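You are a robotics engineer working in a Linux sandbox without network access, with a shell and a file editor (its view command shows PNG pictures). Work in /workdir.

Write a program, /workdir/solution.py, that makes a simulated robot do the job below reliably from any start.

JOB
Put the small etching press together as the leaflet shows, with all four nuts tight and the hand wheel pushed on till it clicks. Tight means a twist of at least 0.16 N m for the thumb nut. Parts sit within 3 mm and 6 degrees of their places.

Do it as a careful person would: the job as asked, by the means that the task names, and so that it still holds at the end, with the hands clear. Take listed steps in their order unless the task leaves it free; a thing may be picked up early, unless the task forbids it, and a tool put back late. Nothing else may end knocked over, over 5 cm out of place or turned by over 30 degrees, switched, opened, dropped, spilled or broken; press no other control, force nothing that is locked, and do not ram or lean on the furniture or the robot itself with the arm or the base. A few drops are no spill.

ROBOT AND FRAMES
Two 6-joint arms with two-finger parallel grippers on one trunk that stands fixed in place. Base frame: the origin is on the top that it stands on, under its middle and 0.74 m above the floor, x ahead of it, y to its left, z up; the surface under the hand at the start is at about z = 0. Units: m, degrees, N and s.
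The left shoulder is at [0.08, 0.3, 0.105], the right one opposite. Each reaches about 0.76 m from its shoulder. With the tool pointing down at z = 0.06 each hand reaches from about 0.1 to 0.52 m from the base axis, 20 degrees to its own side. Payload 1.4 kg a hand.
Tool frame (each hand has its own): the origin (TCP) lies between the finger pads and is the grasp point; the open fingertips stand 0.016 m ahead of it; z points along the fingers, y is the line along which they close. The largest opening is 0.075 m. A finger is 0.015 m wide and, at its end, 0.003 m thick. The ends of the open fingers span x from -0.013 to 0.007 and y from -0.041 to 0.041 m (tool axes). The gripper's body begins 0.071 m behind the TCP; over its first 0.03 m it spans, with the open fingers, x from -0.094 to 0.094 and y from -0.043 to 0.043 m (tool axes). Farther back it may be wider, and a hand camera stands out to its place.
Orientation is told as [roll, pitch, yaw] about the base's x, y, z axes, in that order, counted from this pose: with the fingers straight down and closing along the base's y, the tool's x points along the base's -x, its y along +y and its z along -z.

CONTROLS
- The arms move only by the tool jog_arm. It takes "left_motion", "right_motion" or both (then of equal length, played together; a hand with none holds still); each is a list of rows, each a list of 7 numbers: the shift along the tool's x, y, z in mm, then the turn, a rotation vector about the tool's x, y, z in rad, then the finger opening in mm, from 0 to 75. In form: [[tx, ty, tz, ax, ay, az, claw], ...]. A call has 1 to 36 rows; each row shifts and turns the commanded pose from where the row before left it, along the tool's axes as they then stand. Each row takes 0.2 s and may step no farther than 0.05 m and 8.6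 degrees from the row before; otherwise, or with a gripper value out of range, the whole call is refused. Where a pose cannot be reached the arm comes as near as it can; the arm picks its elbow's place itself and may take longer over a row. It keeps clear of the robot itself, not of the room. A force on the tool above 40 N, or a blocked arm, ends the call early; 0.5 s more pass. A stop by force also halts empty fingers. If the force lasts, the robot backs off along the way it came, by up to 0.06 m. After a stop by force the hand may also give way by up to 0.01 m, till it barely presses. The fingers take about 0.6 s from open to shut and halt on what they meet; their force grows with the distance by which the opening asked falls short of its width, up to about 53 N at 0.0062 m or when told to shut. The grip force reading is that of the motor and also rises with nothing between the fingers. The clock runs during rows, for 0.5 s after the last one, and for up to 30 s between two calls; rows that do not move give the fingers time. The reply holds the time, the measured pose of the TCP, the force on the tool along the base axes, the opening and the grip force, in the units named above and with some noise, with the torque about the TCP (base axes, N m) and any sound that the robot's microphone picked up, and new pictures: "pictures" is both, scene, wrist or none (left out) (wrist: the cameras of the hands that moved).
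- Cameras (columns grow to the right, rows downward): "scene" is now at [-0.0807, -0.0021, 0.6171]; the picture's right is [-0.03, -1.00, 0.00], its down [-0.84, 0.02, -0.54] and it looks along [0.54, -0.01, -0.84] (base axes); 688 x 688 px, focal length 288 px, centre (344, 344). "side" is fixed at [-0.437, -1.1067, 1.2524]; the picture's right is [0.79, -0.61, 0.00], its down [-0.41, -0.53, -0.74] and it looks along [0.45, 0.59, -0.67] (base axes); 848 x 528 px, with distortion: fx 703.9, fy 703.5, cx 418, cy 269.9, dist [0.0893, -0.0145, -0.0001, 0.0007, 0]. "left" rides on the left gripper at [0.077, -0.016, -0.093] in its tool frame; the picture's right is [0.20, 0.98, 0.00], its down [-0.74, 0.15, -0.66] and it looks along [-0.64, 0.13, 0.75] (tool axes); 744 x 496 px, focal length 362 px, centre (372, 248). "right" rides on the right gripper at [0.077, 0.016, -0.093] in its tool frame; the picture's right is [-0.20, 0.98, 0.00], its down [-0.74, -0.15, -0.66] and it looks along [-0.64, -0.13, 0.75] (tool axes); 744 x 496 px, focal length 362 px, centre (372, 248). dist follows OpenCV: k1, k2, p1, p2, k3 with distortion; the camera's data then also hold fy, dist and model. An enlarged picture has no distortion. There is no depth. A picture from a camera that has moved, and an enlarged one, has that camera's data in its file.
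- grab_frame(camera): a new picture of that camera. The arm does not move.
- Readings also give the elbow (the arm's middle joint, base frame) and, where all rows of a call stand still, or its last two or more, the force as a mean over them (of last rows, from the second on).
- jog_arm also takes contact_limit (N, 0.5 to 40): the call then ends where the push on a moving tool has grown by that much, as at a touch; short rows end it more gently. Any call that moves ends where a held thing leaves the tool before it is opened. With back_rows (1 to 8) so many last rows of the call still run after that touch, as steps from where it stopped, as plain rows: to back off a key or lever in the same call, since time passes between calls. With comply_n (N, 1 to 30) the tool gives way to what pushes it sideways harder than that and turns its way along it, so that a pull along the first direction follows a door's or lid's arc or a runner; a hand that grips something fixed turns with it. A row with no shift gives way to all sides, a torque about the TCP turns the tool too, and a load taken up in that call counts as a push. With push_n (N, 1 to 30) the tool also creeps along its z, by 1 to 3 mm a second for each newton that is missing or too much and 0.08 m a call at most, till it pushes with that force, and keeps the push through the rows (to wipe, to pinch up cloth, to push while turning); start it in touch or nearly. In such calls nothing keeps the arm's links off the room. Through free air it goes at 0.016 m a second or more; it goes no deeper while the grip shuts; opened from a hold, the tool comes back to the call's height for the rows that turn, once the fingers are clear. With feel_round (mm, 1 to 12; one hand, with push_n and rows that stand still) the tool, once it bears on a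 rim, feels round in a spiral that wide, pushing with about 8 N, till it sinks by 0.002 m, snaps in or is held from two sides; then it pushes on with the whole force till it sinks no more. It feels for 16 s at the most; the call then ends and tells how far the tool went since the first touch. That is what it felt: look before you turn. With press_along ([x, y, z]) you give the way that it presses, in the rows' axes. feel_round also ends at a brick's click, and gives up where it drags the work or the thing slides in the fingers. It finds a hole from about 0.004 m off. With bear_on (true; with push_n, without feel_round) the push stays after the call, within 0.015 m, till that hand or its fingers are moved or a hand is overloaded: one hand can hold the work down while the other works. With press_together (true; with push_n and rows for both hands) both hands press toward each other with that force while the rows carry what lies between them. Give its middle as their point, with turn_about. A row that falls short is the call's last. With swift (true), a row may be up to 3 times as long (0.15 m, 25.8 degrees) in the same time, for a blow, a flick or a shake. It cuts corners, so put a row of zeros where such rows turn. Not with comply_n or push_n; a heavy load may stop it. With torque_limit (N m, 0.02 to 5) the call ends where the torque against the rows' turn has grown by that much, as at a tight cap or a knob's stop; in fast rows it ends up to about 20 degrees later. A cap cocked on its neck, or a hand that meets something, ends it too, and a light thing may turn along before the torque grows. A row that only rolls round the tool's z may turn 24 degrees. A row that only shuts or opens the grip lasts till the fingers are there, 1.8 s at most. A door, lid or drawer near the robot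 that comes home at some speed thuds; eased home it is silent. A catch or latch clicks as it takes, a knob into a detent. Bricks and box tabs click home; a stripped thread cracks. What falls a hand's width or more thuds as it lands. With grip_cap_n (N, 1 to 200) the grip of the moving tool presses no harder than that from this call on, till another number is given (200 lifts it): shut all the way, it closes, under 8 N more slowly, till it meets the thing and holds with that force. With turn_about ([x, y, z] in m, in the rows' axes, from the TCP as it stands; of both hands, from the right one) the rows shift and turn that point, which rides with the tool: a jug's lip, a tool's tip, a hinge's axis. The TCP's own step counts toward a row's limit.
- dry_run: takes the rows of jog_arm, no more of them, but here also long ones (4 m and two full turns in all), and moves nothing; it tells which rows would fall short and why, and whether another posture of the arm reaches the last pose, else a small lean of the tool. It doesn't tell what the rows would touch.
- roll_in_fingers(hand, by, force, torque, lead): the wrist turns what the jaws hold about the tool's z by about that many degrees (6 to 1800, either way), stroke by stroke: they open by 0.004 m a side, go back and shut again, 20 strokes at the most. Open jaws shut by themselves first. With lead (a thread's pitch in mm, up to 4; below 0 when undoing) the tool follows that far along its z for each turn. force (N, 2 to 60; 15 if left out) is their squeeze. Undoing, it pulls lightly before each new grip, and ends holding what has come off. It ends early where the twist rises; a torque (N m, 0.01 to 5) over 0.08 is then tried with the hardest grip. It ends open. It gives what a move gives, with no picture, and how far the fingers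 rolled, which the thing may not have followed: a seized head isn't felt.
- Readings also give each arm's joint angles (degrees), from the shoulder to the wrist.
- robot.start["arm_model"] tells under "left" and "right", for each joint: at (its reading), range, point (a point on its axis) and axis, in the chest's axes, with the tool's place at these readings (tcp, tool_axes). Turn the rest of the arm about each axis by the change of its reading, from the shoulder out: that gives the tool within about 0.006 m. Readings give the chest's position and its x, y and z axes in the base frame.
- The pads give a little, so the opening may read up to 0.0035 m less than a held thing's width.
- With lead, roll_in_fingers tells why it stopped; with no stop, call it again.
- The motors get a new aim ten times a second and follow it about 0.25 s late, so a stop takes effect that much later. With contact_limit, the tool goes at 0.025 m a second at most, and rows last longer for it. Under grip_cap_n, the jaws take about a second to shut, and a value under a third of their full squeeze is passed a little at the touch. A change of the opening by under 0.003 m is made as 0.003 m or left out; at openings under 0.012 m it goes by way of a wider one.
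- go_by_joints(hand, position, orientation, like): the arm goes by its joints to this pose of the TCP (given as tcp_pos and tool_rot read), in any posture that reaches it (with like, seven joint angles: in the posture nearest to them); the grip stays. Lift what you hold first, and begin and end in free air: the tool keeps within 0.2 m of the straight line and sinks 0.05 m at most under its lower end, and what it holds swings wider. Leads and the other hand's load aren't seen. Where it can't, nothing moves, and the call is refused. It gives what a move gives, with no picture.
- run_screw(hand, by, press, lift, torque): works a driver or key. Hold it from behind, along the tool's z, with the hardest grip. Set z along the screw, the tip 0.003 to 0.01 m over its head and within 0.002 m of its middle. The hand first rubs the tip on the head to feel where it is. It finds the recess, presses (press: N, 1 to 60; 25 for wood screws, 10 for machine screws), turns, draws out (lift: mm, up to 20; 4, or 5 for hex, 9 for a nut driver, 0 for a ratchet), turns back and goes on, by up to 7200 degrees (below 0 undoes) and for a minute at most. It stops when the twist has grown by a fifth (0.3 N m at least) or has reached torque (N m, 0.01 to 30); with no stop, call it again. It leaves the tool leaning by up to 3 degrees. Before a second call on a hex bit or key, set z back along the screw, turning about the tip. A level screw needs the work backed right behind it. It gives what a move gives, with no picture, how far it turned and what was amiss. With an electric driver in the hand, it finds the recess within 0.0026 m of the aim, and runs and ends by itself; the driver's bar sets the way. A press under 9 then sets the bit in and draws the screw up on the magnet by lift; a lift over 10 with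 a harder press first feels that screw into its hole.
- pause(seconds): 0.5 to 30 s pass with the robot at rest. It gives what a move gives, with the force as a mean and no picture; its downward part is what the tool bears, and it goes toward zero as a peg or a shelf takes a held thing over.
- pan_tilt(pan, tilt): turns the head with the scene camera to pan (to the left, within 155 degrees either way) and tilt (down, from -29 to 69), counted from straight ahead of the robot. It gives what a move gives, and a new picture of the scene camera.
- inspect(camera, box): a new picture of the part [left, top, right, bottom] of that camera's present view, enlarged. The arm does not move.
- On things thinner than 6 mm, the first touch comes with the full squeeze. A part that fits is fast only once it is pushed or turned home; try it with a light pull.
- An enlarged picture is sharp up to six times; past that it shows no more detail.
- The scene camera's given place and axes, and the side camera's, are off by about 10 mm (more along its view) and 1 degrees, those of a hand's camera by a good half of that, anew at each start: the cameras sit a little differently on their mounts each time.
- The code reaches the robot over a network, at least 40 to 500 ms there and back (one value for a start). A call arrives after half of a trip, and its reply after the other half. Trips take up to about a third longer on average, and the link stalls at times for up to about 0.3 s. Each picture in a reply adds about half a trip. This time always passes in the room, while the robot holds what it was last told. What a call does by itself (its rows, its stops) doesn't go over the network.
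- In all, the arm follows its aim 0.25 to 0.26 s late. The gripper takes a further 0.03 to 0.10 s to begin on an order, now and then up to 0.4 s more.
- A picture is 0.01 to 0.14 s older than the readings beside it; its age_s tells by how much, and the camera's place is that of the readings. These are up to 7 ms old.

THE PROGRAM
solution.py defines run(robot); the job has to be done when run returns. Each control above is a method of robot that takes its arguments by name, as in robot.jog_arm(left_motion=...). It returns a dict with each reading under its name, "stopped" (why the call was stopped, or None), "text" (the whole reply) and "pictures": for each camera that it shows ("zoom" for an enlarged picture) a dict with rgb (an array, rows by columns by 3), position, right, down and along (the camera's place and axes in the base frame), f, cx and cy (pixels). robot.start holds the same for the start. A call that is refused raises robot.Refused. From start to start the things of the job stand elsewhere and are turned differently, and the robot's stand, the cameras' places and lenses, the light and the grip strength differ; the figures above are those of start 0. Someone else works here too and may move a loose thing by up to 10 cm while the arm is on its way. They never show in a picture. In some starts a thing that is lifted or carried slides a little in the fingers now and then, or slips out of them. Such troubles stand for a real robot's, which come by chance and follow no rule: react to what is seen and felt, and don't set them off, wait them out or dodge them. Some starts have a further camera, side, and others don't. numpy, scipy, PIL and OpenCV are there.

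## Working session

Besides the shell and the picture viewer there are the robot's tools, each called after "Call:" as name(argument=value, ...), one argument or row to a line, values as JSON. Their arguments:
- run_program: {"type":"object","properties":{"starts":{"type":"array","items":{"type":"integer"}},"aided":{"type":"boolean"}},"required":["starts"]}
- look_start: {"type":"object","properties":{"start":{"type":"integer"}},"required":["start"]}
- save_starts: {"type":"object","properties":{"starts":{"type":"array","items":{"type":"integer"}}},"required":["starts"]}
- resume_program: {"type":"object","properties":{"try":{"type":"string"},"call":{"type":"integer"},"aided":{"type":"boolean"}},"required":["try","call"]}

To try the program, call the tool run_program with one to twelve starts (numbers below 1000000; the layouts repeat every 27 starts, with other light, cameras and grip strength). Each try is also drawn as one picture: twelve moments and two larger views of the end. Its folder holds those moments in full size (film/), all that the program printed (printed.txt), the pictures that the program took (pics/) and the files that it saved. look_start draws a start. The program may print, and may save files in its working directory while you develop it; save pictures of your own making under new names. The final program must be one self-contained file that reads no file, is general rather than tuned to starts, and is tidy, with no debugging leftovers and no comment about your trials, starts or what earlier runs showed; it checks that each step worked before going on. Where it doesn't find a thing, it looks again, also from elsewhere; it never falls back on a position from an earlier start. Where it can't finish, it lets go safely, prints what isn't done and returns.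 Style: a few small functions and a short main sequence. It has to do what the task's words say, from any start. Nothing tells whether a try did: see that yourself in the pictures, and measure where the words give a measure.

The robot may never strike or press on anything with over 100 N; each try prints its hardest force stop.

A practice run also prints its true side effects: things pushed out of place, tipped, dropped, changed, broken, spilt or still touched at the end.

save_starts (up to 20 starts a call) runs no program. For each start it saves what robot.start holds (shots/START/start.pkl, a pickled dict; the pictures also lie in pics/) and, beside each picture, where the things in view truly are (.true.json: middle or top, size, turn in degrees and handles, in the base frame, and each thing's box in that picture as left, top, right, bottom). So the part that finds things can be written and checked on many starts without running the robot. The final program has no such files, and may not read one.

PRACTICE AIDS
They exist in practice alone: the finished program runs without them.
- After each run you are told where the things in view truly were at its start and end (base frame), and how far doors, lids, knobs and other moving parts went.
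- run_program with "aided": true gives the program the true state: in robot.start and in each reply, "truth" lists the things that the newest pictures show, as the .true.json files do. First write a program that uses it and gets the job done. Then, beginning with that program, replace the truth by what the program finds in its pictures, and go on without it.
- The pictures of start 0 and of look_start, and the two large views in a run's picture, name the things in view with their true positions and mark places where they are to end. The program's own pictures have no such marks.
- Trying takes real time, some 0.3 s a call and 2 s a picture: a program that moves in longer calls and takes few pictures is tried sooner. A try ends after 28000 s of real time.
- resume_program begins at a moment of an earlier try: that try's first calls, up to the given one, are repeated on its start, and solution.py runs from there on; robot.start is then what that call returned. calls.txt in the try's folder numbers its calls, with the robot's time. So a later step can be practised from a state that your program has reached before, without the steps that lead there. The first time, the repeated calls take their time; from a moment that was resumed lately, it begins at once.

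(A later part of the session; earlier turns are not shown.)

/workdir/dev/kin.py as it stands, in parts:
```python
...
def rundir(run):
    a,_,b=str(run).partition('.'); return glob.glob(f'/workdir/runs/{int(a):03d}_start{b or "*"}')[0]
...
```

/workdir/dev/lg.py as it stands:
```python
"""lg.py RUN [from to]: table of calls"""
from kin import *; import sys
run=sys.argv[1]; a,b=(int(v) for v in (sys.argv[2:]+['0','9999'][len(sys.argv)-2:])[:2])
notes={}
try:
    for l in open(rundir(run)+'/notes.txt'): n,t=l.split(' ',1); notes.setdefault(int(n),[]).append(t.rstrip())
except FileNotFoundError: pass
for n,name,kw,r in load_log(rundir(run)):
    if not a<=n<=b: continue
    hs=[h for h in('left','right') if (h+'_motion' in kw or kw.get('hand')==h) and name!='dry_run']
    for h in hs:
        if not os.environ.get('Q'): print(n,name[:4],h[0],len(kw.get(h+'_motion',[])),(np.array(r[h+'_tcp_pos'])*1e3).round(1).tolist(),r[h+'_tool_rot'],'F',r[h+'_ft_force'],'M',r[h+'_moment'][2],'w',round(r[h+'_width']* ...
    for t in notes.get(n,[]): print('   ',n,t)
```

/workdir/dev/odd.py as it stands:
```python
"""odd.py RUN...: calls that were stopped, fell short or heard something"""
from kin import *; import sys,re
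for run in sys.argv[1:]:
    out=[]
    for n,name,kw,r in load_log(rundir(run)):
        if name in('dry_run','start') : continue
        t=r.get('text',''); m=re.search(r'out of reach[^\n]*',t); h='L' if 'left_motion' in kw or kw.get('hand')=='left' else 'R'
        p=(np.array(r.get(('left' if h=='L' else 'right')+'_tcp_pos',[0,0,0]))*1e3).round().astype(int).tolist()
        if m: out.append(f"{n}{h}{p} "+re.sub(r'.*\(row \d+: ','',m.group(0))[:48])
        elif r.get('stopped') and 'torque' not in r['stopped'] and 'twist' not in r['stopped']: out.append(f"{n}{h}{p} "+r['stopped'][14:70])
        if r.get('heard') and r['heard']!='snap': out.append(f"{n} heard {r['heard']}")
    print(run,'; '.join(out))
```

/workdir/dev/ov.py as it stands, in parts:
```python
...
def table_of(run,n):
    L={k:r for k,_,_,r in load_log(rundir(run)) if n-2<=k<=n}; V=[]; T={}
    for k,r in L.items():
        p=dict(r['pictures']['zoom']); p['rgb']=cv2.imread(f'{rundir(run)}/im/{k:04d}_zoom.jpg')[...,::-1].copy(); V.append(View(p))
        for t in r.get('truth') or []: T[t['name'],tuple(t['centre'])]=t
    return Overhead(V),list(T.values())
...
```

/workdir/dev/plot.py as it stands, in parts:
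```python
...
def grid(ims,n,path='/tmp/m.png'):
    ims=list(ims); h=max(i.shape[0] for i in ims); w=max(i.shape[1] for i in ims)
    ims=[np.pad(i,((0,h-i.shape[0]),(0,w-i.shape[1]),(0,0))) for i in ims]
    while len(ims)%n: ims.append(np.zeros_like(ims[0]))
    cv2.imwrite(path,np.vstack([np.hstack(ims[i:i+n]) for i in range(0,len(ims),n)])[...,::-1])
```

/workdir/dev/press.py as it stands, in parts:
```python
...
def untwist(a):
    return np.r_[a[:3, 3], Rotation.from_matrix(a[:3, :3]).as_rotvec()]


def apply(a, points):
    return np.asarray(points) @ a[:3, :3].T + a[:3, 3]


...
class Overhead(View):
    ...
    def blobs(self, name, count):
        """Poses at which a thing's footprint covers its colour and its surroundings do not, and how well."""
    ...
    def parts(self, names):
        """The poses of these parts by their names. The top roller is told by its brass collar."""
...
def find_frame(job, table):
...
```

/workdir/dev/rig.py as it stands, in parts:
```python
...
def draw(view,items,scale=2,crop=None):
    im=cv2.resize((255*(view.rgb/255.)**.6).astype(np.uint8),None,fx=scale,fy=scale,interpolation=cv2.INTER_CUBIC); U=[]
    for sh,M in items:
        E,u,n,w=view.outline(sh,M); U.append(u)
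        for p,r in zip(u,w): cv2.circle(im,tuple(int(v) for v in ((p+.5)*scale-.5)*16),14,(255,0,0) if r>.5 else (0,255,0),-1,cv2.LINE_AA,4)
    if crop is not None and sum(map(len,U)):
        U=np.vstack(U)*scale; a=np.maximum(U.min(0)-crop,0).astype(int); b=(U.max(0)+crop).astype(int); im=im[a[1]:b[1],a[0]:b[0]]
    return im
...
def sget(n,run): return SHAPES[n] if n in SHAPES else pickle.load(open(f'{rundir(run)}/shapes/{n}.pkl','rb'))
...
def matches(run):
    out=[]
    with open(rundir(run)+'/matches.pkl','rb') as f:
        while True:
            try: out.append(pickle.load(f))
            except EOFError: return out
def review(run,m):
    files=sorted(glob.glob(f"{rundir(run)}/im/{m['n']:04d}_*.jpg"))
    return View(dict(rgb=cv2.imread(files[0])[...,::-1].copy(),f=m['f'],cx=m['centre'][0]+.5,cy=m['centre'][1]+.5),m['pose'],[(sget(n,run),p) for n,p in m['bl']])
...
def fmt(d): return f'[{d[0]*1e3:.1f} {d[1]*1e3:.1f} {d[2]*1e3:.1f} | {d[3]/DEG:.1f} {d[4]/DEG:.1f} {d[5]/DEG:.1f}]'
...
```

Call:
run_program(
  starts=[20,21,22,23,24,25],
)

```text
start 20: the program ran to its end; ended at 2848 s after 1215 calls; force stops 0; side effects: none; picture: runs/037_start20/film.png
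truly, at the start (base frame, m): press frame middle [0.396, 0.194, 0.05], turned 70.0 degrees; lower roller middle [0.315, 0.399, 0.019], turned -94.0 degrees; bed plate middle [0.441, 0.459, 0.016], turned -94.0 degrees; felt pad middle [0.295, -0.04, 0.015], turned -90.0 degrees; top roller middle [0.312, 0.474, 0.019], turned -94.0 degrees; bearing bar middle [0.375, -0.02, 0.016], turned -90.0 degrees; bearing bar middle [0.44, -0.02, 0.016], turned -90.0 degrees; thumb nut middle [0.346, -0.101, 0.012], turned -11.0 degrees; thumb nut middle [0.321, -0.157, 0.012], turned -78.0 degrees; thumb nut middle [0.413, -0.148, 0.012], turned -100.0 degrees; thumb nut middle [0.461, -0.279, 0.007], turned 82.0 degrees; hand wheel middle [0.097, -0.143, 0.015], turned -3.0 degrees; roller tray middle [0.366, 0.465, 0.007], turned -94.0 degrees; yellow t-shirt middle [0.603, -0.221, 0.032], its own corners (two of the hem, then the upper outer ends) [[0.524, -0.225, 0.001], [0.596, -0.217, 0.001], [0.652, -0.319, 0.001], [0.548, -0.144, 0.001]], the middle of its top edge [0.687, -0.243, 0.005], 21% lying open; press leaflet middle [0.619, 0.185, 0.133], turned -91.0 degrees; fittings tray middle [0.365, -0.08, 0.008], turned -90.0 degrees
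truly, at the end (base frame, m): press frame middle [0.273, 0.108, 0.05], turned -179.0 degrees; lower roller middle [0.272, 0.108, 0.025], turned -179.0 degrees; bed plate middle [0.272, 0.107, 0.042], turned -179.0 degrees; felt pad middle [0.273, 0.107, 0.047], turned 1.0 degrees; top roller middle [0.272, 0.117, 0.062], turned -179.0 degrees; bearing bar middle [0.273, 0.15, 0.078], turned 1.0 degrees; bearing bar middle [0.273, 0.067, 0.078], turned 2.0 degrees; thumb nut middle [0.298, 0.149, 0.095], turned 64.0 degrees; thumb nut middle [0.246, 0.149, 0.095], turned -17.0 degrees; thumb nut middle [0.299, 0.067, 0.095], turned -37.0 degrees; thumb nut middle [0.247, 0.067, 0.095], turned 155.0 degrees; hand wheel middle [0.272, 0.174, 0.062], turned 1.0 degrees; roller tray middle [0.366, 0.465, 0.007], turned -95.0 degrees
The press is put together.

start 21: the program ran to its end; ended at 2177 s after 1017 calls; force stops 0; side effects: none; picture: runs/037_start21/film.png
truly, at the start (base frame, m): press frame middle [0.336, 0.002, 0.05], turned -44.0 degrees; lower roller middle [0.32, 0.19, 0.019], turned -90.0 degrees; bed plate middle [0.44, 0.26, 0.016], turned -90.0 degrees; felt pad middle [0.297, -0.223, 0.015], turned -93.0 degrees; top roller middle [0.31, 0.265, 0.019], turned -90.0 degrees; bearing bar middle [0.378, -0.207, 0.016], turned -93.0 degrees; bearing bar middle [0.443, -0.211, 0.016], turned -93.0 degrees; thumb nut middle [0.378, -0.363, 0.012], turned -99.0 degrees; thumb nut middle [0.42, -0.364, 0.012], turned -169.0 degrees; thumb nut middle [0.475, -0.448, 0.007], turned 22.0 degrees; thumb nut middle [0.413, -0.466, 0.007], turned 176.0 degrees; hand wheel middle [0.259, -0.352, 0.02], turned -120.0 degrees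; roller tray middle [0.365, 0.26, 0.007], turned -90.0 degrees; fittings tray middle [0.365, -0.267, 0.008], turned -93.0 degrees; yellow t-shirt middle [0.603, -0.421, 0.032], its own corners (two of the hem, then the upper outer ends) [[0.524, -0.425, 0.001], [0.596, -0.417, 0.001], [0.652, -0.519, 0.001], [0.548, -0.344, 0.001]], the middle of its top edge [0.687, -0.443, 0.005], 21% lying open; fern print tea towel middle [0.614, 0.422, 0.029], its own corners [[0.506, 0.454, 0.001], [0.582, 0.358, 0.001], [0.649, 0.361, 0.001], [0.599, 0.512, 0.001]], 22% lying open
truly, at the end (base frame, m): press frame middle [0.193, -0.038, 0.05], turned -178.0 degrees; lower roller middle [0.193, -0.038, 0.025], turned -178.0 degrees; bed plate middle [0.193, -0.039, 0.042], turned -178.0 degrees; felt pad middle [0.193, -0.038, 0.047], turned -178.0 degrees; top roller middle [0.193, -0.029, 0.062], turned -178.0 degrees; bearing bar middle [0.192, 0.003, 0.078], turned -178.0 degrees; bearing bar middle [0.194, -0.079, 0.078], turned -179.0 degrees; thumb nut middle [0.166, 0.002, 0.095], turned -176.0 degrees; thumb nut middle [0.218, 0.004, 0.095], turned -139.0 degrees; thumb nut middle [0.22, -0.078, 0.095], turned 99.0 degrees; thumb nut middle [0.168, -0.08, 0.095], turned -139.0 degrees; hand wheel middle [0.191, 0.028, 0.062], turned 2.0 degrees; fittings tray middle [0.365, -0.267, 0.008], turned -93.0 degrees; roller tray middle [0.365, 0.259, 0.007], turned -90.0 degrees
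the left arm was stopped (stopped in row 1 (left hand): the arm was blocked; the commanded pose is now the measured one); looking again
the right arm was stopped (stopped in row 6 (right hand): the held thing left the tool; the commanded pose is now the measured one); looking again
The press is put together.

start 22: the program ran to its end; ended at 2033 s after 1056 calls; force stops 0; side effects: none; picture: runs/037_start22/film.png
truly, at the start (base frame, m): press frame middle [0.322, 0.069, 0.05], turned 23.0 degrees; lower roller middle [0.325, 0.299, 0.019], turned -86.0 degrees; bed plate middle [0.44, 0.378, 0.016], turned -86.0 degrees; felt pad middle [0.295, -0.14, 0.015], turned -90.0 degrees; top roller middle [0.311, 0.374, 0.019], turned -86.0 degrees; bearing bar middle [0.375, -0.12, 0.016], turned -90.0 degrees; bearing bar middle [0.44, -0.12, 0.016], turned -90.0 degrees; thumb nut middle [0.461, -0.296, 0.013], turned 165.0 degrees; thumb nut middle [0.418, -0.282, 0.012], turned -18.0 degrees; thumb nut middle [0.341, -0.319, 0.007], turned 175.0 degrees; thumb nut middle [0.458, -0.396, 0.007], turned 66.0 degrees; hand wheel middle [0.214, -0.256, 0.015], turned -172.0 degrees; roller tray middle [0.365, 0.372, 0.007], turned -86.0 degrees; fittings tray middle [0.365, -0.18, 0.008], turned -90.0 degrees; yellow t-shirt middle [0.603, -0.321, 0.032], its own corners (two of the hem, then the upper outer ends) [[0.524, -0.325, 0.001], [0.596, -0.317, 0.001], [0.652, -0.419, 0.001], [0.548, -0.244, 0.001]], the middle of its top edge [0.687, -0.343, 0.005], 21% lying open; press leaflet middle [0.613, 0.087, 0.133], turned -90.0 degrees
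truly, at the end (base frame, m): press frame middle [0.216, 0.018, 0.05], turned -180.0 degrees; lower roller middle [0.216, 0.018, 0.025], turned -180.0 degrees; bed plate middle [0.215, 0.018, 0.042], turned 0.0 degrees; felt pad middle [0.215, 0.018, 0.047], turned 0.0 degrees; top roller middle [0.216, 0.027, 0.062], turned -179.0 degrees; bearing bar middle [0.215, 0.058, 0.078], turned -180.0 degrees; bearing bar middle [0.216, -0.023, 0.078], turned -180.0 degrees; thumb nut middle [0.19, -0.023, 0.095], turned -140.0 degrees; thumb nut middle [0.19, 0.059, 0.095], turned 11.0 degrees; thumb nut middle [0.242, -0.023, 0.095], turned -51.0 degrees; thumb nut middle [0.242, 0.059, 0.095], turned -156.0 degrees; hand wheel middle [0.215, 0.084, 0.062], turned 0.0 degrees; roller tray middle [0.365, 0.373, 0.007], turned -86.0 degrees
the bed plate does not sit right; looking again
The press is put together.

start 23: the program ran to its end; ended at 2420 s after 1295 calls; force stops 0; side effects: none; picture: runs/037_start23/film.png
truly, at the start (base frame, m): press frame middle [0.348, 0.066, 0.05], turned -20.0 degrees; lower roller middle [0.32, 0.24, 0.019], turned -90.0 degrees; bed plate middle [0.44, 0.31, 0.016], turned -90.0 degrees; felt pad middle [0.295, -0.19, 0.015], turned -90.0 degrees; top roller middle [0.31, 0.315, 0.019], turned -90.0 degrees; bearing bar middle [0.375, -0.17, 0.016], turned -90.0 degrees; bearing bar middle [0.44, -0.17, 0.016], turned -90.0 degrees; thumb nut middle [0.441, -0.342, 0.012], turned -66.0 degrees; thumb nut middle [0.442, -0.267, 0.012], turned 83.0 degrees; thumb nut middle [0.322, -0.329, 0.012], turned -150.0 degrees; thumb nut middle [0.217, -0.353, 0.007], turned 69.0 degrees; hand wheel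 middle [0.136, -0.213, 0.015], turned -118.0 degrees; roller tray middle [0.365, 0.31, 0.007], turned -90.0 degrees; fittings tray middle [0.365, -0.23, 0.008], turned -90.0 degrees; yellow t-shirt middle [0.603, -0.371, 0.032], its own corners (two of the hem, then the upper outer ends) [[0.524, -0.375, 0.001], [0.596, -0.367, 0.001], [0.652, -0.469, 0.001], [0.548, -0.294, 0.001]], the middle of its top edge [0.687, -0.393, 0.005], 21% lying open; fern print tea towel middle [0.614, 0.472, 0.029], its own corners [[0.506, 0.504, 0.001], [0.582, 0.408, 0.001], [0.649, 0.411, 0.001], [0.599, 0.562, 0.001]], 22% lying open
truly, at the end (base frame, m): press frame middle [0.196, -0.015, 0.05], turned -180.0 degrees; lower roller middle [0.195, -0.014, 0.025], turned -180.0 degrees; bed plate middle [0.195, -0.014, 0.042], turned -180.0 degrees; felt pad middle [0.196, -0.014, 0.047], turned -180.0 degrees; top roller middle [0.196, -0.004, 0.062], turned -180.0 degrees; bearing bar middle [0.195, 0.027, 0.078], turned -179.0 degrees; bearing bar middle [0.195, -0.055, 0.078], turned -180.0 degrees; thumb nut middle [0.104, -0.034, 0.052], turned -28.0 degrees; thumb nut middle [0.222, -0.056, 0.095], turned 124.0 degrees; thumb nut middle [0.169, 0.026, 0.095], turned -144.0 degrees; thumb nut middle [0.221, 0.026, 0.095], turned 158.0 degrees; hand wheel middle [0.136, -0.213, 0.015], turned -118.0 degrees; roller tray middle [0.365, 0.31, 0.007], turned -90.0 degrees
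the thumb nut does not go in; looking again
the thumb nut does not go in; looking again
the thumb nut is not on its stud; looking again
no thumb nut is to be seen; looking again
the thumb nut is not where it was; looking again
the thumb nut is not where it was; looking again
Stopped: the thumb nut is not where it was. Not done: thumb nut, hand wheel.

start 24: the program ran to its end; ended at 2089 s after 1035 calls; force stops 0; side effects: none; picture: runs/037_start24/film.png
truly, at the start (base frame, m): press frame middle [0.382, 0.014, 0.05], turned -87.0 degrees; lower roller middle [0.32, 0.19, 0.019], turned -90.0 degrees; bed plate middle [0.44, 0.26, 0.016], turned -90.0 degrees; felt pad middle [0.291, -0.222, 0.015], turned -90.0 degrees; top roller middle [0.31, 0.265, 0.019], turned -90.0 degrees; bearing bar middle [0.371, -0.202, 0.016], turned -90.0 degrees; bearing bar middle [0.436, -0.202, 0.016], turned -90.0 degrees; thumb nut middle [0.368, -0.452, 0.007], turned 18.0 degrees; thumb nut middle [0.28, -0.502, 0.007], turned 140.0 degrees; thumb nut middle [0.414, -0.455, 0.007], turned 90.0 degrees; thumb nut middle [0.47, -0.304, 0.012], turned -32.0 degrees; hand wheel middle [0.257, -0.324, 0.02], turned -95.0 degrees; roller tray middle [0.365, 0.26, 0.007], turned -90.0 degrees; fittings tray middle [0.361, -0.262, 0.008], turned -90.0 degrees; yellow t-shirt middle [0.603, -0.421, 0.032], its own corners (two of the hem, then the upper outer ends) [[0.524, -0.425, 0.001], [0.596, -0.417, 0.001], [0.652, -0.519, 0.001], [0.548, -0.344, 0.001]], the middle of its top edge [0.687, -0.443, 0.005], 21% lying open; fern print tea towel middle [0.614, 0.422, 0.029], its own corners [[0.506, 0.454, 0.001], [0.582, 0.358, 0.001], [0.649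, 0.361, 0.001], [0.599, 0.512, 0.001]], 22% lying open
truly, at the end (base frame, m): press frame middle [0.204, -0.035, 0.05], turned -179.0 degrees; lower roller middle [0.203, -0.036, 0.025], turned -179.0 degrees; bed plate middle [0.203, -0.036, 0.042], turned -179.0 degrees; felt pad middle [0.204, -0.035, 0.047], turned -179.0 degrees; top roller middle [0.204, -0.026, 0.062], turned -179.0 degrees; bearing bar middle [0.205, -0.075, 0.078], turned -179.0 degrees; bearing bar middle [0.203, 0.006, 0.078], turned -179.0 degrees; thumb nut middle [0.23, -0.076, 0.095], turned 79.0 degrees; thumb nut middle [0.179, -0.076, 0.095], turned -124.0 degrees; thumb nut middle [0.177, 0.006, 0.095], turned -131.0 degrees; thumb nut middle [0.229, 0.006, 0.095], turned 46.0 degrees; hand wheel middle [0.203, 0.031, 0.062], turned -179.0 degrees; fittings tray middle [0.363, -0.272, 0.008], turned -86.0 degrees; roller tray middle [0.365, 0.26, 0.007], turned -90.0 degrees
the thumb nut is not where it was; looking again
the thumb nut is not where it was; looking again
The press is put together.

start 25: the program ran to its end; ended at 2313 s after 1160 calls; force stops 0; side effects: none; picture: runs/037_start25/film.png
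truly, at the start (base frame, m): press frame middle [0.374, -0.035, 0.05], turned -19.0 degrees; lower roller middle [0.32, 0.19, 0.019], turned -90.0 degrees; bed plate middle [0.44, 0.26, 0.016], turned -90.0 degrees; felt pad middle [0.295, -0.24, 0.015], turned -90.0 degrees; top roller middle [0.31, 0.265, 0.019], turned -90.0 degrees; bearing bar middle [0.375, -0.22, 0.016], turned -90.0 degrees; bearing bar middle [0.44, -0.22, 0.016], turned -90.0 degrees; thumb nut middle [0.468, -0.306, 0.012], turned 29.0 degrees; thumb nut middle [0.452, -0.429, 0.007], turned -27.0 degrees; thumb nut middle [0.333, -0.434, 0.007], turned 172.0 degrees; thumb nut middle [0.268, -0.489, 0.007], turned -112.0 degrees; hand wheel middle [0.281, -0.343, 0.02], turned 1.0 degrees; roller tray middle [0.365, 0.26, 0.007], turned -90.0 degrees; fittings tray middle [0.365, -0.28, 0.008], turned -90.0 degrees; yellow t-shirt middle [0.603, -0.421, 0.032], its own corners (two of the hem, then the upper outer ends) [[0.524, -0.425, 0.001], [0.596, -0.417, 0.001], [0.652, -0.519, 0.001], [0.548, -0.344, 0.001]], the middle of its top edge [0.687, -0.443, 0.005], 21% lying open; fern print tea towel middle [0.614, 0.422, 0.029], its own corners [[0.506, 0.454, 0.001], [0.582, 0.358, 0.001], [0.649, 0.361, 0.001], [0.599, 0.512, 0.001]], 22% lying open
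truly, at the end (base frame, m): press frame middle [0.222, -0.031, 0.05], turned -179.0 degrees; lower roller middle [0.221, -0.031, 0.025], turned -179.0 degrees; bed plate middle [0.221, -0.032, 0.042], turned 0.0 degrees; felt pad middle [0.223, -0.032, 0.047], turned -180.0 degrees; top roller middle [0.221, -0.022, 0.062], turned -179.0 degrees; bearing bar middle [0.221, 0.01, 0.078], turned -180.0 degrees; bearing bar middle [0.222, -0.071, 0.078], turned -180.0 degrees; thumb nut middle [0.196, -0.072, 0.095], turned 74.0 degrees; thumb nut middle [0.248, -0.072, 0.095], turned 94.0 degrees; thumb nut middle [0.195, 0.01, 0.095], turned -79.0 degrees; thumb nut middle [0.247, 0.01, 0.095], turned -4.0 degrees; hand wheel middle [0.22, 0.035, 0.062], turned -177.0 degrees; fittings tray middle [0.365, -0.28, 0.008], turned -90.0 degrees; roller tray middle [0.365, 0.26, 0.007], turned -90.0 degrees
the right arm was stopped (stopped in row 1 (right hand): the held thing left the tool; the commanded pose is now the measured one); looking again
the hand wheel is not where it was; looking again
The press is put together.
```

```bash
cd /workdir/dev; Q=1 python3 lg.py 37.23 0 3000 | grep -E "FRAME|TROUBLE|STATE|LOW |NUT|LEFT IN|SURVEY|HELD" | cut -c1-200 | tail -70
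```

```text
    599 NUT [-0.7 0.3 -1.0 | -0.1 -0.1 0.1] 0.96 True
    604 STATE mount8 1136.0
    622 HELD [0.6 -0.0 0.1 | -0.2 0.4 -0.1]
    634 LOW thumb nut [0.2 -0.1 10.5 | -0.4 -1.7 -0.0]
    648 LOW thumb nut [0.5 -0.1 6.2 | -0.0 0.2 -0.0]
    653 NUT [0.8 1.2 5.5 | 0.1 0.1 0.0] 0.86 False
    660 NUT [0.3 -0.9 4.5 | 0.0 0.2 -0.1] 0.83 False
    667 NUT [0.4 -1.1 3.8 | 0.1 0.1 0.0] 0.87 False
    674 NUT [0.4 -0.8 3.4 | 0.1 0.1 -0.0] 0.9 False
    681 NUT [0.5 -1.0 2.6 | 0.0 0.1 -0.0] 0.87 False
    688 NUT [0.4 -1.0 1.9 | 0.2 0.1 0.0] 0.9 False
    695 NUT [0.2 -0.6 1.9 | 0.3 0.0 -0.0] 0.93 False
    702 NUT [0.3 -0.7 1.1 | 0.0 -0.0 0.1] 0.91 False
    709 NUT [0.3 -0.8 0.4 | 0.1 0.2 -0.0] 0.89 False
    716 NUT [0.4 -0.8 -0.2 | 0.2 0.1 0.0] 0.87 False
    723 NUT [0.3 -0.6 -0.6 | 0.1 0.0 0.0] 0.93 False
    736 NUT [-0.6 0.8 -0.5 | -0.0 0.0 -0.0] 0.84 True
    741 STATE mount9 1456.9
    756 HELD [1.3 0.8 1.6 | 0.3 -0.2 0.1]
    768 LOW thumb nut [0.2 -0.4 15.8 | -0.3 -1.4 -0.2]
    781 LOW thumb nut [0.9 -0.8 15.3 | -0.2 -1.2 -0.2]
    792 LOW thumb nut [0.5 0.1 15.0 | 0.1 -1.1 0.1]
    799 LOW thumb nut [0.4 -0.9 14.1 | -0.2 -2.3 0.1]
    806 LOW thumb nut [-0.6 0.2 14.8 | -0.3 -0.6 0.0]
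    815 LOW thumb nut [0.1 -1.1 14.2 | -0.2 -0.0 0.2]
    824 LOW thumb nut [1.2 0.0 13.8 | 0.0 -0.3 -0.1]
    839 LOW thumb nut [-1.7 -0.0 13.3 | 0.0 -0.5 -0.2]
    860 LOW thumb nut [0.1 -0.4 12.3 | 0.4 0.2 -0.2]
    873 LOW thumb nut [-0.8 -0.1 13.9 | 0.1 -0.3 0.2]
    873 TROUBLE the thumb nut does not go in
    889 SURVEY [203.8 -16.6 0.0 | 0.0 0.0 -0.2] [12.1 3.0 0.0 | 0.0 0.0 0.0] 2 {'hand wheel': [[145.0, -226.0]]}
    901 LOW thumb nut [-0.8 0.4 12.2 | 0.0 -0.9 0.3]
    908 LOW thumb nut [-0.5 0.4 12.1 | 0.3 -1.1 -0.0]
    923 LOW thumb nut [1.2 0.5 12.4 | 0.1 -1.7 -0.2]
    932 LOW thumb nut [-1.5 -0.8 12.2 | 0.1 -0.4 -0.0]
    949 LOW thumb nut [-0.3 0.5 12.8 | 0.3 -0.8 0.0]
    964 LOW thumb nut [-1.2 -0.4 13.0 | 0.2 -0.1 0.1]
    977 LOW thumb nut [1.4 0.4 13.0 | 0.0 -1.3 0.1]
    986 LOW thumb nut [0.3 -0.8 12.5 | 0.1 -2.0 -0.4]
    995 LOW thumb nut [-0.5 -0.5 12.3 | 0.1 0.2 -0.3]
    1002 LOW thumb nut [-0.6 1.2 12.3 | 0.0 -1.2 0.3]
    1002 TROUBLE the thumb nut does not go in
    1018 SURVEY [203.8 -17.2 0.0 | 0.0 0.0 -0.2] [12.2 2.5 0.0 | 0.0 0.0 0.0] 2 {'hand wheel': [[145.0, -226.0]]}
    1038 LOW thumb nut [0.4 0.1 9.8 | 0.5 -1.8 0.0]
    1059 LOW thumb nut [-0.3 0.6 8.7 | 0.4 -0.4 -0.2]
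    1066 LOW thumb nut [1.1 -0.1 9.0 | 0.5 -1.2 -0.1]
    1081 LOW thumb nut [-0.4 0.3 10.5 | 0.6 -1.8 0.2]
    1094 LOW thumb nut [0.4 0.6 9.8 | 0.1 -1.5 -0.1]
    1111 LOW thumb nut [0.0 -1.5 8.2 | 0.3 -1.4 0.0]
    1116 NUT [1.2 -1.8 1.5 | 0.0 0.0 -0.0] 0.4 False
    1116 TROUBLE the thumb nut is not on its stud
    1131 SURVEY [203.0 -19.3 0.0 | 0.0 0.0 -0.0] [11.3 0.4 0.0 | 0.0 0.0 0.0] 2 {'hand wheel': [[145.0, -228.0]]}
    1134 LEFT IN [-0.4 -6.8 -3.9 | 0.2 0.8 0.3] 0.48
    1141 SURVEY [203.7 -17.2 0.0 | 0.0 0.0 -0.2] [12.0 2.5 0.0 | 0.0 0.0 0.0] 2 {'hand wheel': [[145.0, -226.0]]}
    1147 SURVEY [203.7 -17.2 0.0 | 0.0 0.0 -0.2] [12.0 2.5 0.0 | 0.0 0.0 0.0] 2 {'hand wheel': [[145.0, -226.0]]}
    1153 SURVEY [203.7 -17.2 0.0 | 0.0 0.0 -0.2] [12.0 2.4 0.0 | 0.0 0.0 0.0] 2 {'hand wheel': [[145.0, -226.0]]}
    1175 TROUBLE no thumb nut is to be seen
    1190 SURVEY [203.7 -17.2 0.0 | 0.0 0.0 -0.2] [12.0 2.5 0.0 | 0.0 0.0 0.0] 2 {'hand wheel': [[144.0, -227.0]]}
    1193 LEFT IN [-2.6 0.9 -3.7 | -0.3 -0.1 -0.1] 0.43
    1200 SURVEY [204.5 -17.1 0.0 | 0.0 0.0 -0.2] [12.8 2.5 0.0 | 0.0 0.0 0.0] 2 {'hand wheel': [[146.0, -226.0]]}
    1206 SURVEY [204.5 -17.1 0.0 | 0.0 0.0 -0.2] [12.8 2.5 0.0 | 0.0 0.0 0.0] 2 {'hand wheel': [[146.0, -226.0]]}
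    1212 SURVEY [204.5 -17.1 0.0 | 0.0 0.0 -0.2] [12.8 2.5 0.0 | 0.0 0.0 0.0] 2 {'hand wheel': [[145.0, -226.0]]}
    1230 TROUBLE the thumb nut is not where it was
    1244 SURVEY [204.5 -17.1 0.0 | 0.0 0.0 -0.2] [12.8 2.5 0.0 | 0.0 0.0 0.0] 2 {'hand wheel': [[146.0, -226.0]]}
    1247 LEFT IN [4.4 -5.0 -5.9 | -0.4 -0.3 0.5] 0.32
    1254 SURVEY [204.0 -16.9 0.0 | 0.0 0.0 -0.2] [12.3 2.8 0.0 | 0.0 0.0 0.0] 2 {'hand wheel': [[145.0, -226.0]]}
    1260 SURVEY [204.0 -16.9 0.0 | 0.0 0.0 -0.2] [12.3 2.8 0.0 | 0.0 0.0 0.0] 2 {'hand wheel': [[146.0, -225.0]]}
    1266 SURVEY [204.0 -16.9 0.0 | 0.0 0.0 -0.2] [12.3 2.7 0.0 | 0.0 0.0 0.0] 2 {'hand wheel': [[145.0, -226.0]]}
    1283 TROUBLE the thumb nut is not where it was
    1293 STATE clear_hands 2418.7
```

```bash
cd /workdir/dev; python3 lg.py 37.23 742 793 | grep -v -E "follow miss" | cut -c1-130; cat show.py
```

```text
742 jog_ r 1 [224.6, -61.3, 139.9] [1.3, -1.0, 143.7] F [-2.5, -4.3, -4.4] M 0.01 w 32.4 0   
744 jog_ r 32 [447.7, -361.6, 144.3] [1.0, -5.9, -1.0] F [-13.7, 3.0, -8.0] M 0.06 w 32.4 0   
745 jog_ r 5 [450.9, -361.7, 95.8] [2.2, 0.4, -1.1] F [1.1, -0.8, 2.4] M 0.02 w 32.4 0   
    746 match thumb nut 0.98 moved [-26.7 14.5 -2.9 | 0.7 -0.7 0.2]
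    746 match thumb nut 0.58 moved [-33.6 17.2 1.6 | -2.1 -6.1 -0.3]
    746 match thumb nut 0.68 moved [-34.1 12.1 3.3 | 3.8 -6.9 0.9]
    746 match thumb nut 0.75 moved [-24.3 9.8 -10.2 | 6.4 -1.2 1.0]
    746 match thumb nut 0.95 moved [-17.1 12.4 -15.2 | 3.4 0.1 1.6]
    746 match thumb nut 0.92 moved [-18.1 15.8 -12.8 | -4.3 0.6 -1.7]
    746 match thumb nut 0.53 moved [-29.7 19.1 0.7 | -5.7 0.5 -0.2]
747 jog_ r 6 [443.6, -345.9, 68.2] [2.9, 0.8, -0.8] F [13.2, -2.2, 2.5] M 0.08 w 32.4 0   
748 jog_ r 3 [442.8, -346.4, 45.9] [2.8, 0.5, -0.8] F [12.3, -1.0, 1.6] M 0.09 w 32.4 0   
    749 match thumb nut 0.98 moved [0.6 1.6 0.8 | -2.0 0.8 0.0]
    749 STEER [-2.5 -2.6 2.8 | 2.1 0.1 -0.1]
750 jog_ r 9 [445.7, -343.8, 43.5] [0.6, 0.0, -0.7] F [1.0, -0.9, 3.1] M 0.14 w 32.4 0   
    751 match thumb nut 0.99 moved [-0.4 -0.3 -0.1 | -0.6 0.6 -0.0]
    751 STEER [1.2 -0.3 1.5 | 0.8 -1.2 -0.1]
752 jog_ r 9 [446.6, -344.0, 26.9] [0.6, -0.5, -0.7] F [-0.1, -0.5, 3.6] M 0.05 w 32.4 0   
753 jog_ r 4 [447.4, -343.9, 23.5] [0.5, -0.8, -0.7] F [0.7, 0.4, 3.5] M 0.0 w 32.4 0   
    753 GRASP thumb nut [3.3 0.8 -0.3 | 0.6 -2.0 -0.0]
754 jog_ r 1 [447.6, -344.4, 23.4] [0.4, -0.8, -0.5] F [-1.2, -0.4, 5.2] M 0.11 w 24.2 58   
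755 jog_ r 6 [447.4, -344.2, 46.0] [0.4, -0.2, -0.5] F [-0.9, 0.3, -6.7] M 0.12 w 24.2 58   
    756 match thumb nut 0.58 moved [2.0 0.8 -2.0 | 0.3 -2.2 -0.1]
    756 HELD [1.3 0.8 1.6 | 0.3 -0.2 0.1]
757 jog_ r 8 [446.1, -344.1, 147.6] [-0.2, -5.3, -0.5] F [2.4, -0.1, -3.2] M 0.04 w 22.2 58   
758 jog_ r 21 [170.8, -58.8, 146.9] [2.4, 0.8, 59.4] F [5.0, 6.8, 3.9] M 0.12 w 22.2 57   
    759 match thumb nut 0.36 moved [-1.3 -3.0 -0.5 | -1.7 0.7 0.0]
    759 match shape31 0.88 moved [1.0 1.5 0.3 | 0.7 -0.1 -0.2]
    759 STEER [-3.8 0.3 1.6 | -0.5 2.1 0.1]
760 jog_ r 10 [173.1, -57.4, 145.2] [2.3, -1.2, 59.3] F [0.7, -1.4, 3.4] M 0.13 w 22.2 58   
    761 match thumb nut 0.42 moved [-0.1 -0.6 0.2 | -0.8 0.3 0.0]
    761 match shape31 0.86 moved [-0.4 1.1 0.0 | 0.4 -0.3 -0.0]
    761 STEER [-1.0 -0.7 0.9 | -0.4 1.4 0.2]
762 jog_ r 4 [170.7, -57.2, 135.4] [3.1, -2.5, 59.1] F [4.3, 6.1, 3.6] M 0.04 w 22.2 58   
    763 match thumb nut 0.46 moved [0.2 0.2 -0.4 | -0.6 0.3 0.0]
    763 match shape31 0.84 moved [-0.2 -0.3 0.4 | -0.2 0.1 -0.1]
    763 STEER [-1.5 0.6 4.5 | -0.0 0.6 0.1]
764 jog_ r 9 [172.3, -56.4, 130.9] [2.7, -3.4, 59.0] F [1.1, -0.8, 4.6] M 0.09 w 22.2 58   
    765 match thumb nut 0.38 moved [0.1 0.1 -0.3 | -0.5 0.3 0.0]
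    765 match shape31 0.92 moved [0.1 0.7 -0.2 | 0.1 -0.1 0.1]
    765 STEER [-0.0 0.1 0.6 | -0.1 0.3 -0.1]
766 jog_ r 6 [172.7, -56.2, 129.1] [2.5, -3.0, 59.0] F [-1.4, -5.2, 7.1] M 0.03 w 22.2 58   
767 jog_ r 7 [171.8, -56.6, 129.3] [3.0, -4.6, 58.9] F [4.3, 6.0, 8.8] M 0.0 w 22.2 57   
    767 LOWER [0.0 -0.4 15.7 | -0.2 -0.9 -0.2]
    768 match thumb nut 0.40 moved [0.0 0.1 -0.2 | 0.3 -0.2 -0.0]
    768 match shape31 0.92 moved [-0.4 -0.2 -0.4 | -0.1 0.1 0.0]
    768 LOW thumb nut [0.2 -0.4 15.8 | -0.3 -1.4 -0.2]
769 jog_ r 4 [170.8, -57.1, 135.9] [3.1, -3.0, 59.0] F [-2.1, -8.3, -4.5] M 0.08 w 22.2 58   
    770 match thumb nut 0.55 moved [0.1 0.1 -0.0 | -0.5 0.3 0.0]
    770 match shape31 0.86 moved [-0.1 -0.9 0.0 | -0.2 -0.1 0.1]
    770 STEER [-0.4 0.5 5.1 | -0.0 0.6 -0.1]
771 jog_ r 10 [171.6, -57.6, 130.6] [2.8, -3.8, 59.1] F [1.1, -0.8, 4.0] M 0.11 w 22.2 59   
    772 match thumb nut 0.48 moved [-0.0 -0.0 -0.1 | -0.5 0.3 0.0]
    772 match shape31 0.90 moved [0.4 0.8 0.5 | 0.1 -0.1 -0.0]
    772 STEER [-1.0 0.2 -0.2 | 0.0 0.6 -0.0]
773 jog_ r 9 [171.5, -57.9, 130.5] [2.8, -3.7, 59.0] F [0.3, -0.2, 2.6] M 0.02 w 22.2 58   
    774 match thumb nut 0.48 moved [-0.0 -0.1 -0.1 | -0.7 0.4 0.0]
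    774 match shape31 0.92 moved [-0.2 0.0 -0.1 | -0.0 0.0 -0.0]
    774 STEER [-1.5 0.4 -0.5 | 0.0 1.5 -0.0]
775 jog_ r 9 [171.5, -58.3, 130.2] [2.7, -3.6, 59.0] F [-0.8, -4.3, 0.0] M 0.0 w 22.2 58   
    776 match thumb nut 0.51 moved [0.1 0.2 -0.1 | 0.2 -0.1 -0.0]
    776 match shape31 0.92 moved [-0.2 0.4 -0.1 | 0.1 0.1 0.0]
    776 STEER [-1.9 0.0 -0.8 | -0.2 1.5 -0.1]
777 jog_ r 9 [172.7, -56.3, 130.1] [2.7, -4.1, 59.0] F [-0.4, -1.8, 0.8] M 0.04 w 22.2 58   
    778 match thumb nut 0.45 moved [0.1 -0.2 0.2 | 0.3 -0.3 0.0]
    778 match shape31 0.92 moved [0.7 -0.2 0.2 | 0.0 -0.1 -0.0]
    778 STEER [0.5 -0.1 -0.9 | -0.3 0.6 -0.0]
779 jog_ r 6 [172.5, -56.1, 129.1] [2.5, -3.4, 59.1] F [-2.1, -5.6, 5.3] M -0.01 w 22.2 58   
780 jog_ r 7 [173.1, -57.6, 129.3] [3.2, -5.6, 58.4] F [1.8, 6.1, 9.1] M -0.02 w 22.2 58   
    780 LOWER [0.2 -0.4 15.2 | -0.1 -0.9 -0.3]
    781 match thumb nut 0.46 moved [0.2 0.3 -0.2 | 0.2 -0.2 0.0]
    781 match shape31 0.92 moved [-0.5 -0.1 -0.3 | 0.0 0.1 -0.1]
    781 LOW thumb nut [0.9 -0.8 15.3 | -0.2 -1.2 -0.2]
782 jog_ r 4 [173.4, -56.6, 137.2] [3.4, -4.4, 58.9] F [-4.3, -6.0, -5.2] M -0.1 w 22.2 58   
    783 match thumb nut 0.45 moved [0.2 0.2 -0.2 | 0.1 -0.1 0.0]
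    783 match shape31 0.90 moved [0.8 -0.6 0.0 | -0.2 0.0 0.0]
    783 STEER [1.2 -0.0 5.7 | 0.0 -0.4 0.1]
784 jog_ r 9 [173.5, -56.6, 130.9] [2.9, -4.1, 59.1] F [0.9, -0.3, 3.1] M 0.11 w 22.2 58   
    785 match thumb nut 0.47 moved [0.1 0.0 -0.2 | 0.1 -0.1 0.0]
    785 match shape31 0.94 moved [-0.2 0.5 0.2 | 0.1 -0.1 0.0]
    785 STEER [1.0 -1.1 -0.4 | -0.2 -0.1 0.1]
786 jog_ r 10 [171.6, -57.2, 131.1] [3.5, -3.8, 59.0] F [0.2, -1.3, 0.8] M 0.06 w 22.2 58   
    787 match thumb nut 0.56 moved [0.1 0.1 -0.2 | 0.3 -0.2 -0.0]
    787 match shape31 0.93 moved [-0.4 -0.2 -0.1 | 0.0 0.1 -0.0]
    787 STEER [-0.3 0.8 -0.5 | 0.3 -0.1 0.1]
788 jog_ r 9 [172.2, -57.2, 131.0] [3.2, -3.8, 59.1] F [-1.0, -1.9, -0.2] M 0.04 w 22.2 58   
    789 match thumb nut 0.46 moved [-0.1 -0.0 0.1 | -0.3 0.2 0.0]
    789 match shape31 0.91 moved [-0.1 0.5 0.0 | 0.0 -0.1 0.1]
    789 STEER [-0.1 0.1 -0.5 | 0.1 0.3 0.1]
790 jog_ r 6 [172.2, -57.0, 129.0] [3.2, -3.3, 59.1] F [-2.9, -5.7, 4.0] M 0.07 w 22.2 58   
791 jog_ r 7 [171.8, -57.4, 129.5] [3.3, -4.9, 59.0] F [4.7, 5.7, 8.2] M 0.04 w 22.2 58   
    791 LOWER [-0.1 0.1 14.9 | 0.1 -0.8 0.0]
    792 match thumb nut 0.44 moved [0.0 0.1 -0.0 | 0.3 -0.2 -0.0]
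    792 match shape31 0.94 moved [0.2 0.1 -0.2 | -0.0 -0.0 -0.1]
    792 LOW thumb nut [0.5 0.1 15.0 | 0.1 -1.1 0.1]
793 jog_ r 4 [172.2, -57.0, 138.2] [3.2, -3.8, 59.0] F [-2.4, -7.7, -4.6] M 0.11 w 22.2 58   
"""show.py RUN n1 n2 ... : overlays of the matches made in those pictures"""
from rig import *; from plot import grid
run=sys.argv[1]; M=matches(run); ims=[]; sc=float(os.environ.get('S',1)); cols=int(os.environ.get('C',2))
for n in map(int,sys.argv[2:]):
    ms=[m for m in M if m['n']==n]
    if not ms: im=cv2.imread(sorted(glob.glob(f"{rundir(run)}/im/{n:04d}_*.jpg"))[0])[...,::-1]; im=cv2.resize((255*(im/255.)**.6).astype(np.uint8),None,fx=sc,fy=sc)
    else: im=draw(review(run,ms[-1]),[(sget(m['shape'],run),m['out'][0]) for m in ms],sc); print(n,[(m['shape'],round(m['out'][1],2)) for m in ms])
    im=np.ascontiguousarray(im); cv2.putText(im,str(n),(5,20),0,.7,(255,255,0),2); ims.append(im)
grid(ims,cols)
```

```bash
cd /workdir/dev; cat > crop.py <<'E'
"""crop.py RUN x0 y0 x1 y1 n... : enlarged crops with overlays"""
from rig import *; from plot import grid
run=sys.argv[1]; x0,y0,x1,y1=map(int,sys.argv[2:6]); M=matches(run); ims=[]; sc=int(os.environ.get('S',3))
for n in map(int,sys.argv[6:]):
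    ms=[m for m in M if m['n']==n]
    if not ms or os.environ.get('RAW'): im=cv2.imread(sorted(glob.glob(f"{rundir(run)}/im/{n:04d}_*.jpg"))[0])[...,::-1]; im=cv2.resize((255*(im/255.)**.6).astype(np.uint8),None,fx=sc,fy=sc,interpolation=cv2.INTER_CUBIC)
    else: im=draw(review(run,ms[0]),[(sget(m['shape'],run),m['out'][0]) for m in ms[:1]],sc)
    im=np.ascontiguousarray(im[y0*sc:y1*sc,x0*sc:x1*sc]); cv2.putText(im,str(n),(5,20),0,.7,(255,255,0),2); ims.append(im)
grid(ims,int(os.environ.get('C',3)))
E
python3 crop.py 37.23 300 180 460 340 622 751 756 759 768 1111
```

```text
(no output)
```

View /tmp/m.png

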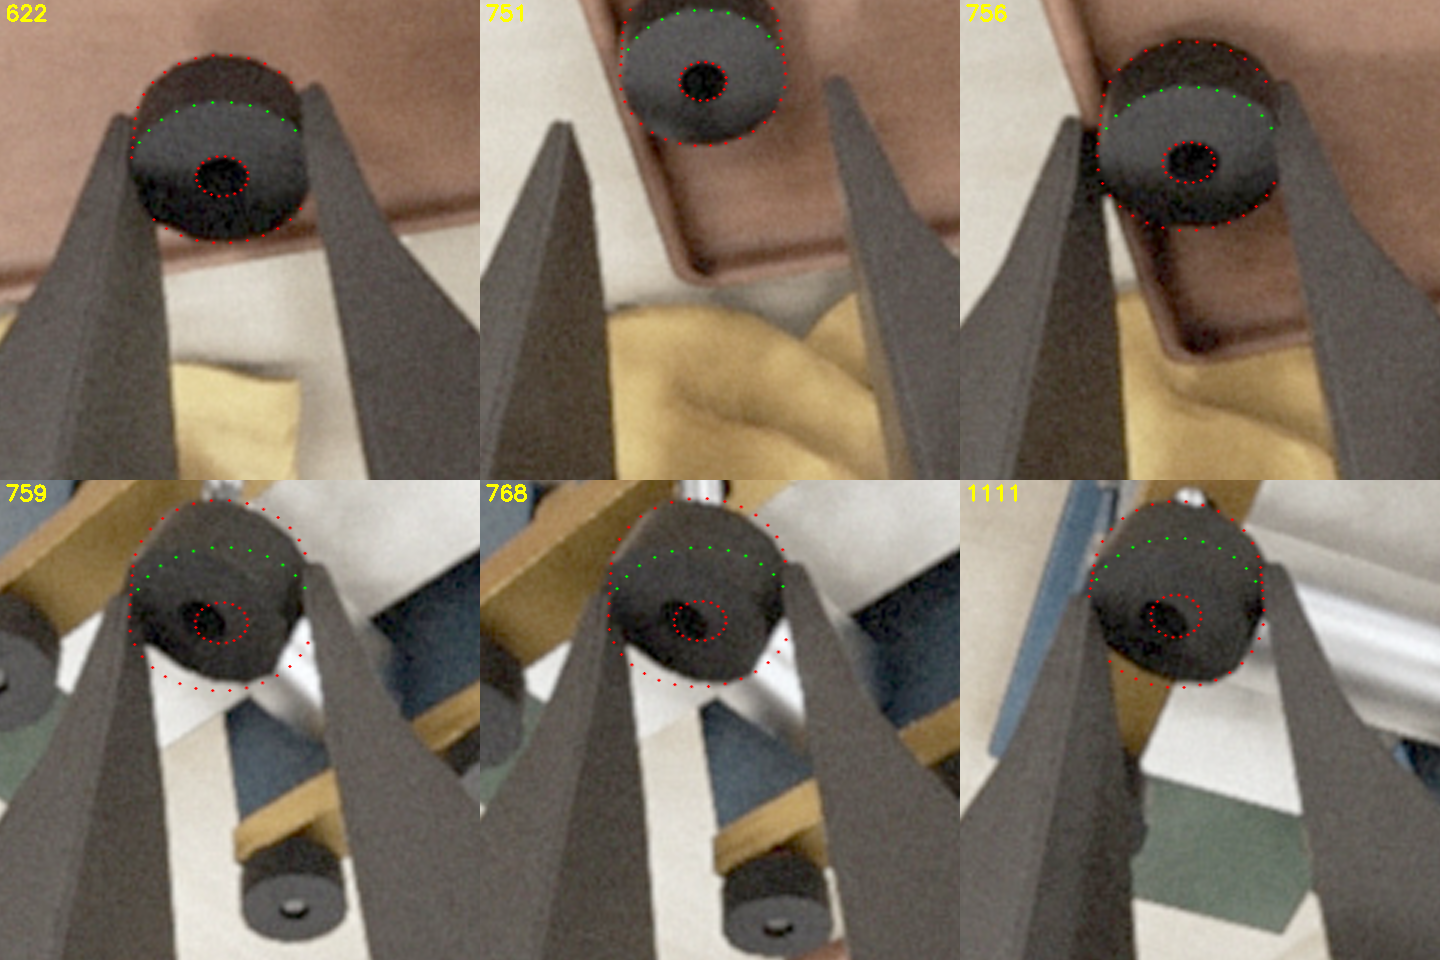

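```bash
cd /workdir/dev; Q=1 python3 lg.py 37.23 0 800 | grep -E "SURVEY" | cut -c1-420; python3 odd.py 37.20 37.21 37.22 37.23 37.24 37.25 | cut -c1-400; for r in 21 22 24 25; do echo == $r; Q=1 python3 lg.py 37.$r 0 3000 | grep -E "TROUBLE|STATE mount(1|6|10) " | cut -c1-120; done; cat ov.py | head -30
```

```text
    12 SURVEY [348.5 64.7 0.0 | 0.0 0.0 160.5] [0.0 0.0 0.0 | 0.0 0.0 0.0] 2 {'bed plate': [[439.0, 314.0]], 'felt': [[298.0, -202.0]], 'hand wheel': [[133.0, -228.0]], 'bearing bar': [[382.0, -183.0], [450.0, -183.0]], 'lower roller': [[318.0, 242.0]], 'thumb nut': [[218.0, -375.0], [331.0, -352.0], [458.0, -286.0], [458.0, -366.0]], 'top roller': [[317.0, 319.0]]}
    115 SURVEY [208.0 -13.1 0.0 | 0.0 0.0 0.2] [16.9 6.2 0.0 | 0.0 0.0 0.0] 2 {'bed plate': [[456.0, 320.0]], 'felt': [[315.0, -203.0]], 'hand wheel': [[150.0, -222.0]], 'bearing bar': [[398.0, -182.0], [466.0, -180.0]], 'lower roller': [[336.0, 249.0]], 'thumb nut': [[235.0, -369.0], [352.0, -352.0], [476.0, -282.0], [478.0, -363.0]], 'top roller': [[334.0, 325.0]]}
37.20 
37.21 58L[275, -18, 34]  1 (left hand): the arm was blocked; the commanded pose ; 219R[298, -183, 124]  6 (right hand): the held thing left the tool; the comma
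37.22 
37.23 
37.24 
37.25 924R[281, -345, 70]  1 (right hand): the held thing left the tool; the comma
== 21
    62 TROUBLE the left arm was stopped (stopped in row 1 (left hand): the arm was blocked; the commanded pose is now th
    137 STATE mount1 243.2
    219 TROUBLE the right arm was stopped (stopped in row 6 (right hand): the held thing left the tool; the commanded po
    384 STATE mount6 671.6
    885 STATE mount10 1917.4
== 22
    146 STATE mount1 230.0
    184 TROUBLE the bed plate does not sit right
    446 STATE mount6 691.6
    939 STATE mount10 1818.2
== 24
    136 STATE mount1 221.1
    361 STATE mount6 572.3
    370 TROUBLE the thumb nut is not where it was
    643 TROUBLE the thumb nut is not where it was
    912 STATE mount10 1863.2
== 25
    177 STATE mount1 291.7
    400 STATE mount6 638.2
    902 STATE mount10 1825.0
    924 TROUBLE the right arm was stopped (stopped in row 1 (right hand): the held thing left the tool; the commanded po
    980 TROUBLE the hand wheel is not where it was
"""ov.py RUN n: overhead of the three tiles that end at call n, with truth of nuts"""
from rig import *; from plot import grid
def table_of(run,n):
    L={k:r for k,_,_,r in load_log(rundir(run)) if n-2<=k<=n}; V=[]; T={}
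    for k,r in L.items():
        p=dict(r['pictures']['zoom']); p['rgb']=cv2.imread(f'{rundir(run)}/im/{k:04d}_zoom.jpg')[...,::-1].copy(); V.append(View(p))
        for t in r.get('truth') or []: T[t['name'],tuple(t['centre'])]=t
    return Overhead(V),list(T.values())
if __name__=='__main__':
    ims=[]
    for a in sys.argv[1:]:
        run,n=a.split('@'); t,T=table_of(run,int(n)); im=np.ascontiguousarray((255*(t.rgb/255.)**.7).astype(np.uint8))
        for x in T:
            if 'nut' in x['name'] and x['centre'][2]<.05: print(a,x['centre'],x.get('tilt')); cv2.circle(im,tuple(int(v) for v in t.pixels(np.array(x['centre']))),30,(255,0,0),1)
        ims.append(np.ascontiguousarray(im[:,620:]))
    grid(ims,2)
```

```bash
cd /workdir/dev; cat > tv.py <<'E'
"""tv.py RUN@n : overhead with found trays and parts"""
from ov import *
ims=[]
for a in sys.argv[1:]:
    run,n=a.split('@'); t,T=table_of(run,int(n)); 
    job=type('J',(),dict(frame=None,drift=np.eye(4),built=SHAPES['frame'],frame_moved=lambda s,to:None))()
    find_frame(job,t); items=[]
    for guess,_ in t.blobs('tray',3):
        seen,score=t.fit(SHAPES['tray'],guess,2); print('tray',fmt(untwist(seen)),round(score,2))
    trays=t.trays(); items+=[(SHAPES['tray'],at) for at in trays]
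    f=t.parts(['thumb nut']*4+['hand wheel','felt','bearing bar','bearing bar'])
    for k,v in f.items():
        for at in v:
            items.append((SHAPES[k],at)); 
            if k in('thumb nut','hand wheel'): print(k,(at[:2,3]*1e3).round(),[(apply(inv(tr),at[:3,3])[:2]*1e3).round() for tr in trays])
    im=draw(t,items,2)[150:1000,1400:2500]; ims.append(np.ascontiguousarray(im))
grid(ims,1)
E
python3 tv.py 37.23@115
```

```text
tray [360.0 -242.0 14.5 | 0.0 0.0 92.5] 0.85
tray [360.2 311.1 0.4 | 0.0 0.0 0.9] 0.88
tray [382.4 -610.7 -12.2 | 0.0 0.0 28.9] 0.14
hand wheel [ 133. -228.] [array([ 30., 236.]), array([-236., -536.])]
thumb nut [ 218. -375.] [array([-120.,  158.]), array([-153., -684.])]
thumb nut [ 335. -358.] [array([-109.,   40.]), array([ -36., -669.])]
thumb nut [ 461. -369.] [array([-125.,  -85.]), array([  90., -682.])]
thumb nut [ 459. -288.] [array([-45., -86.]), array([  89., -601.])]
```

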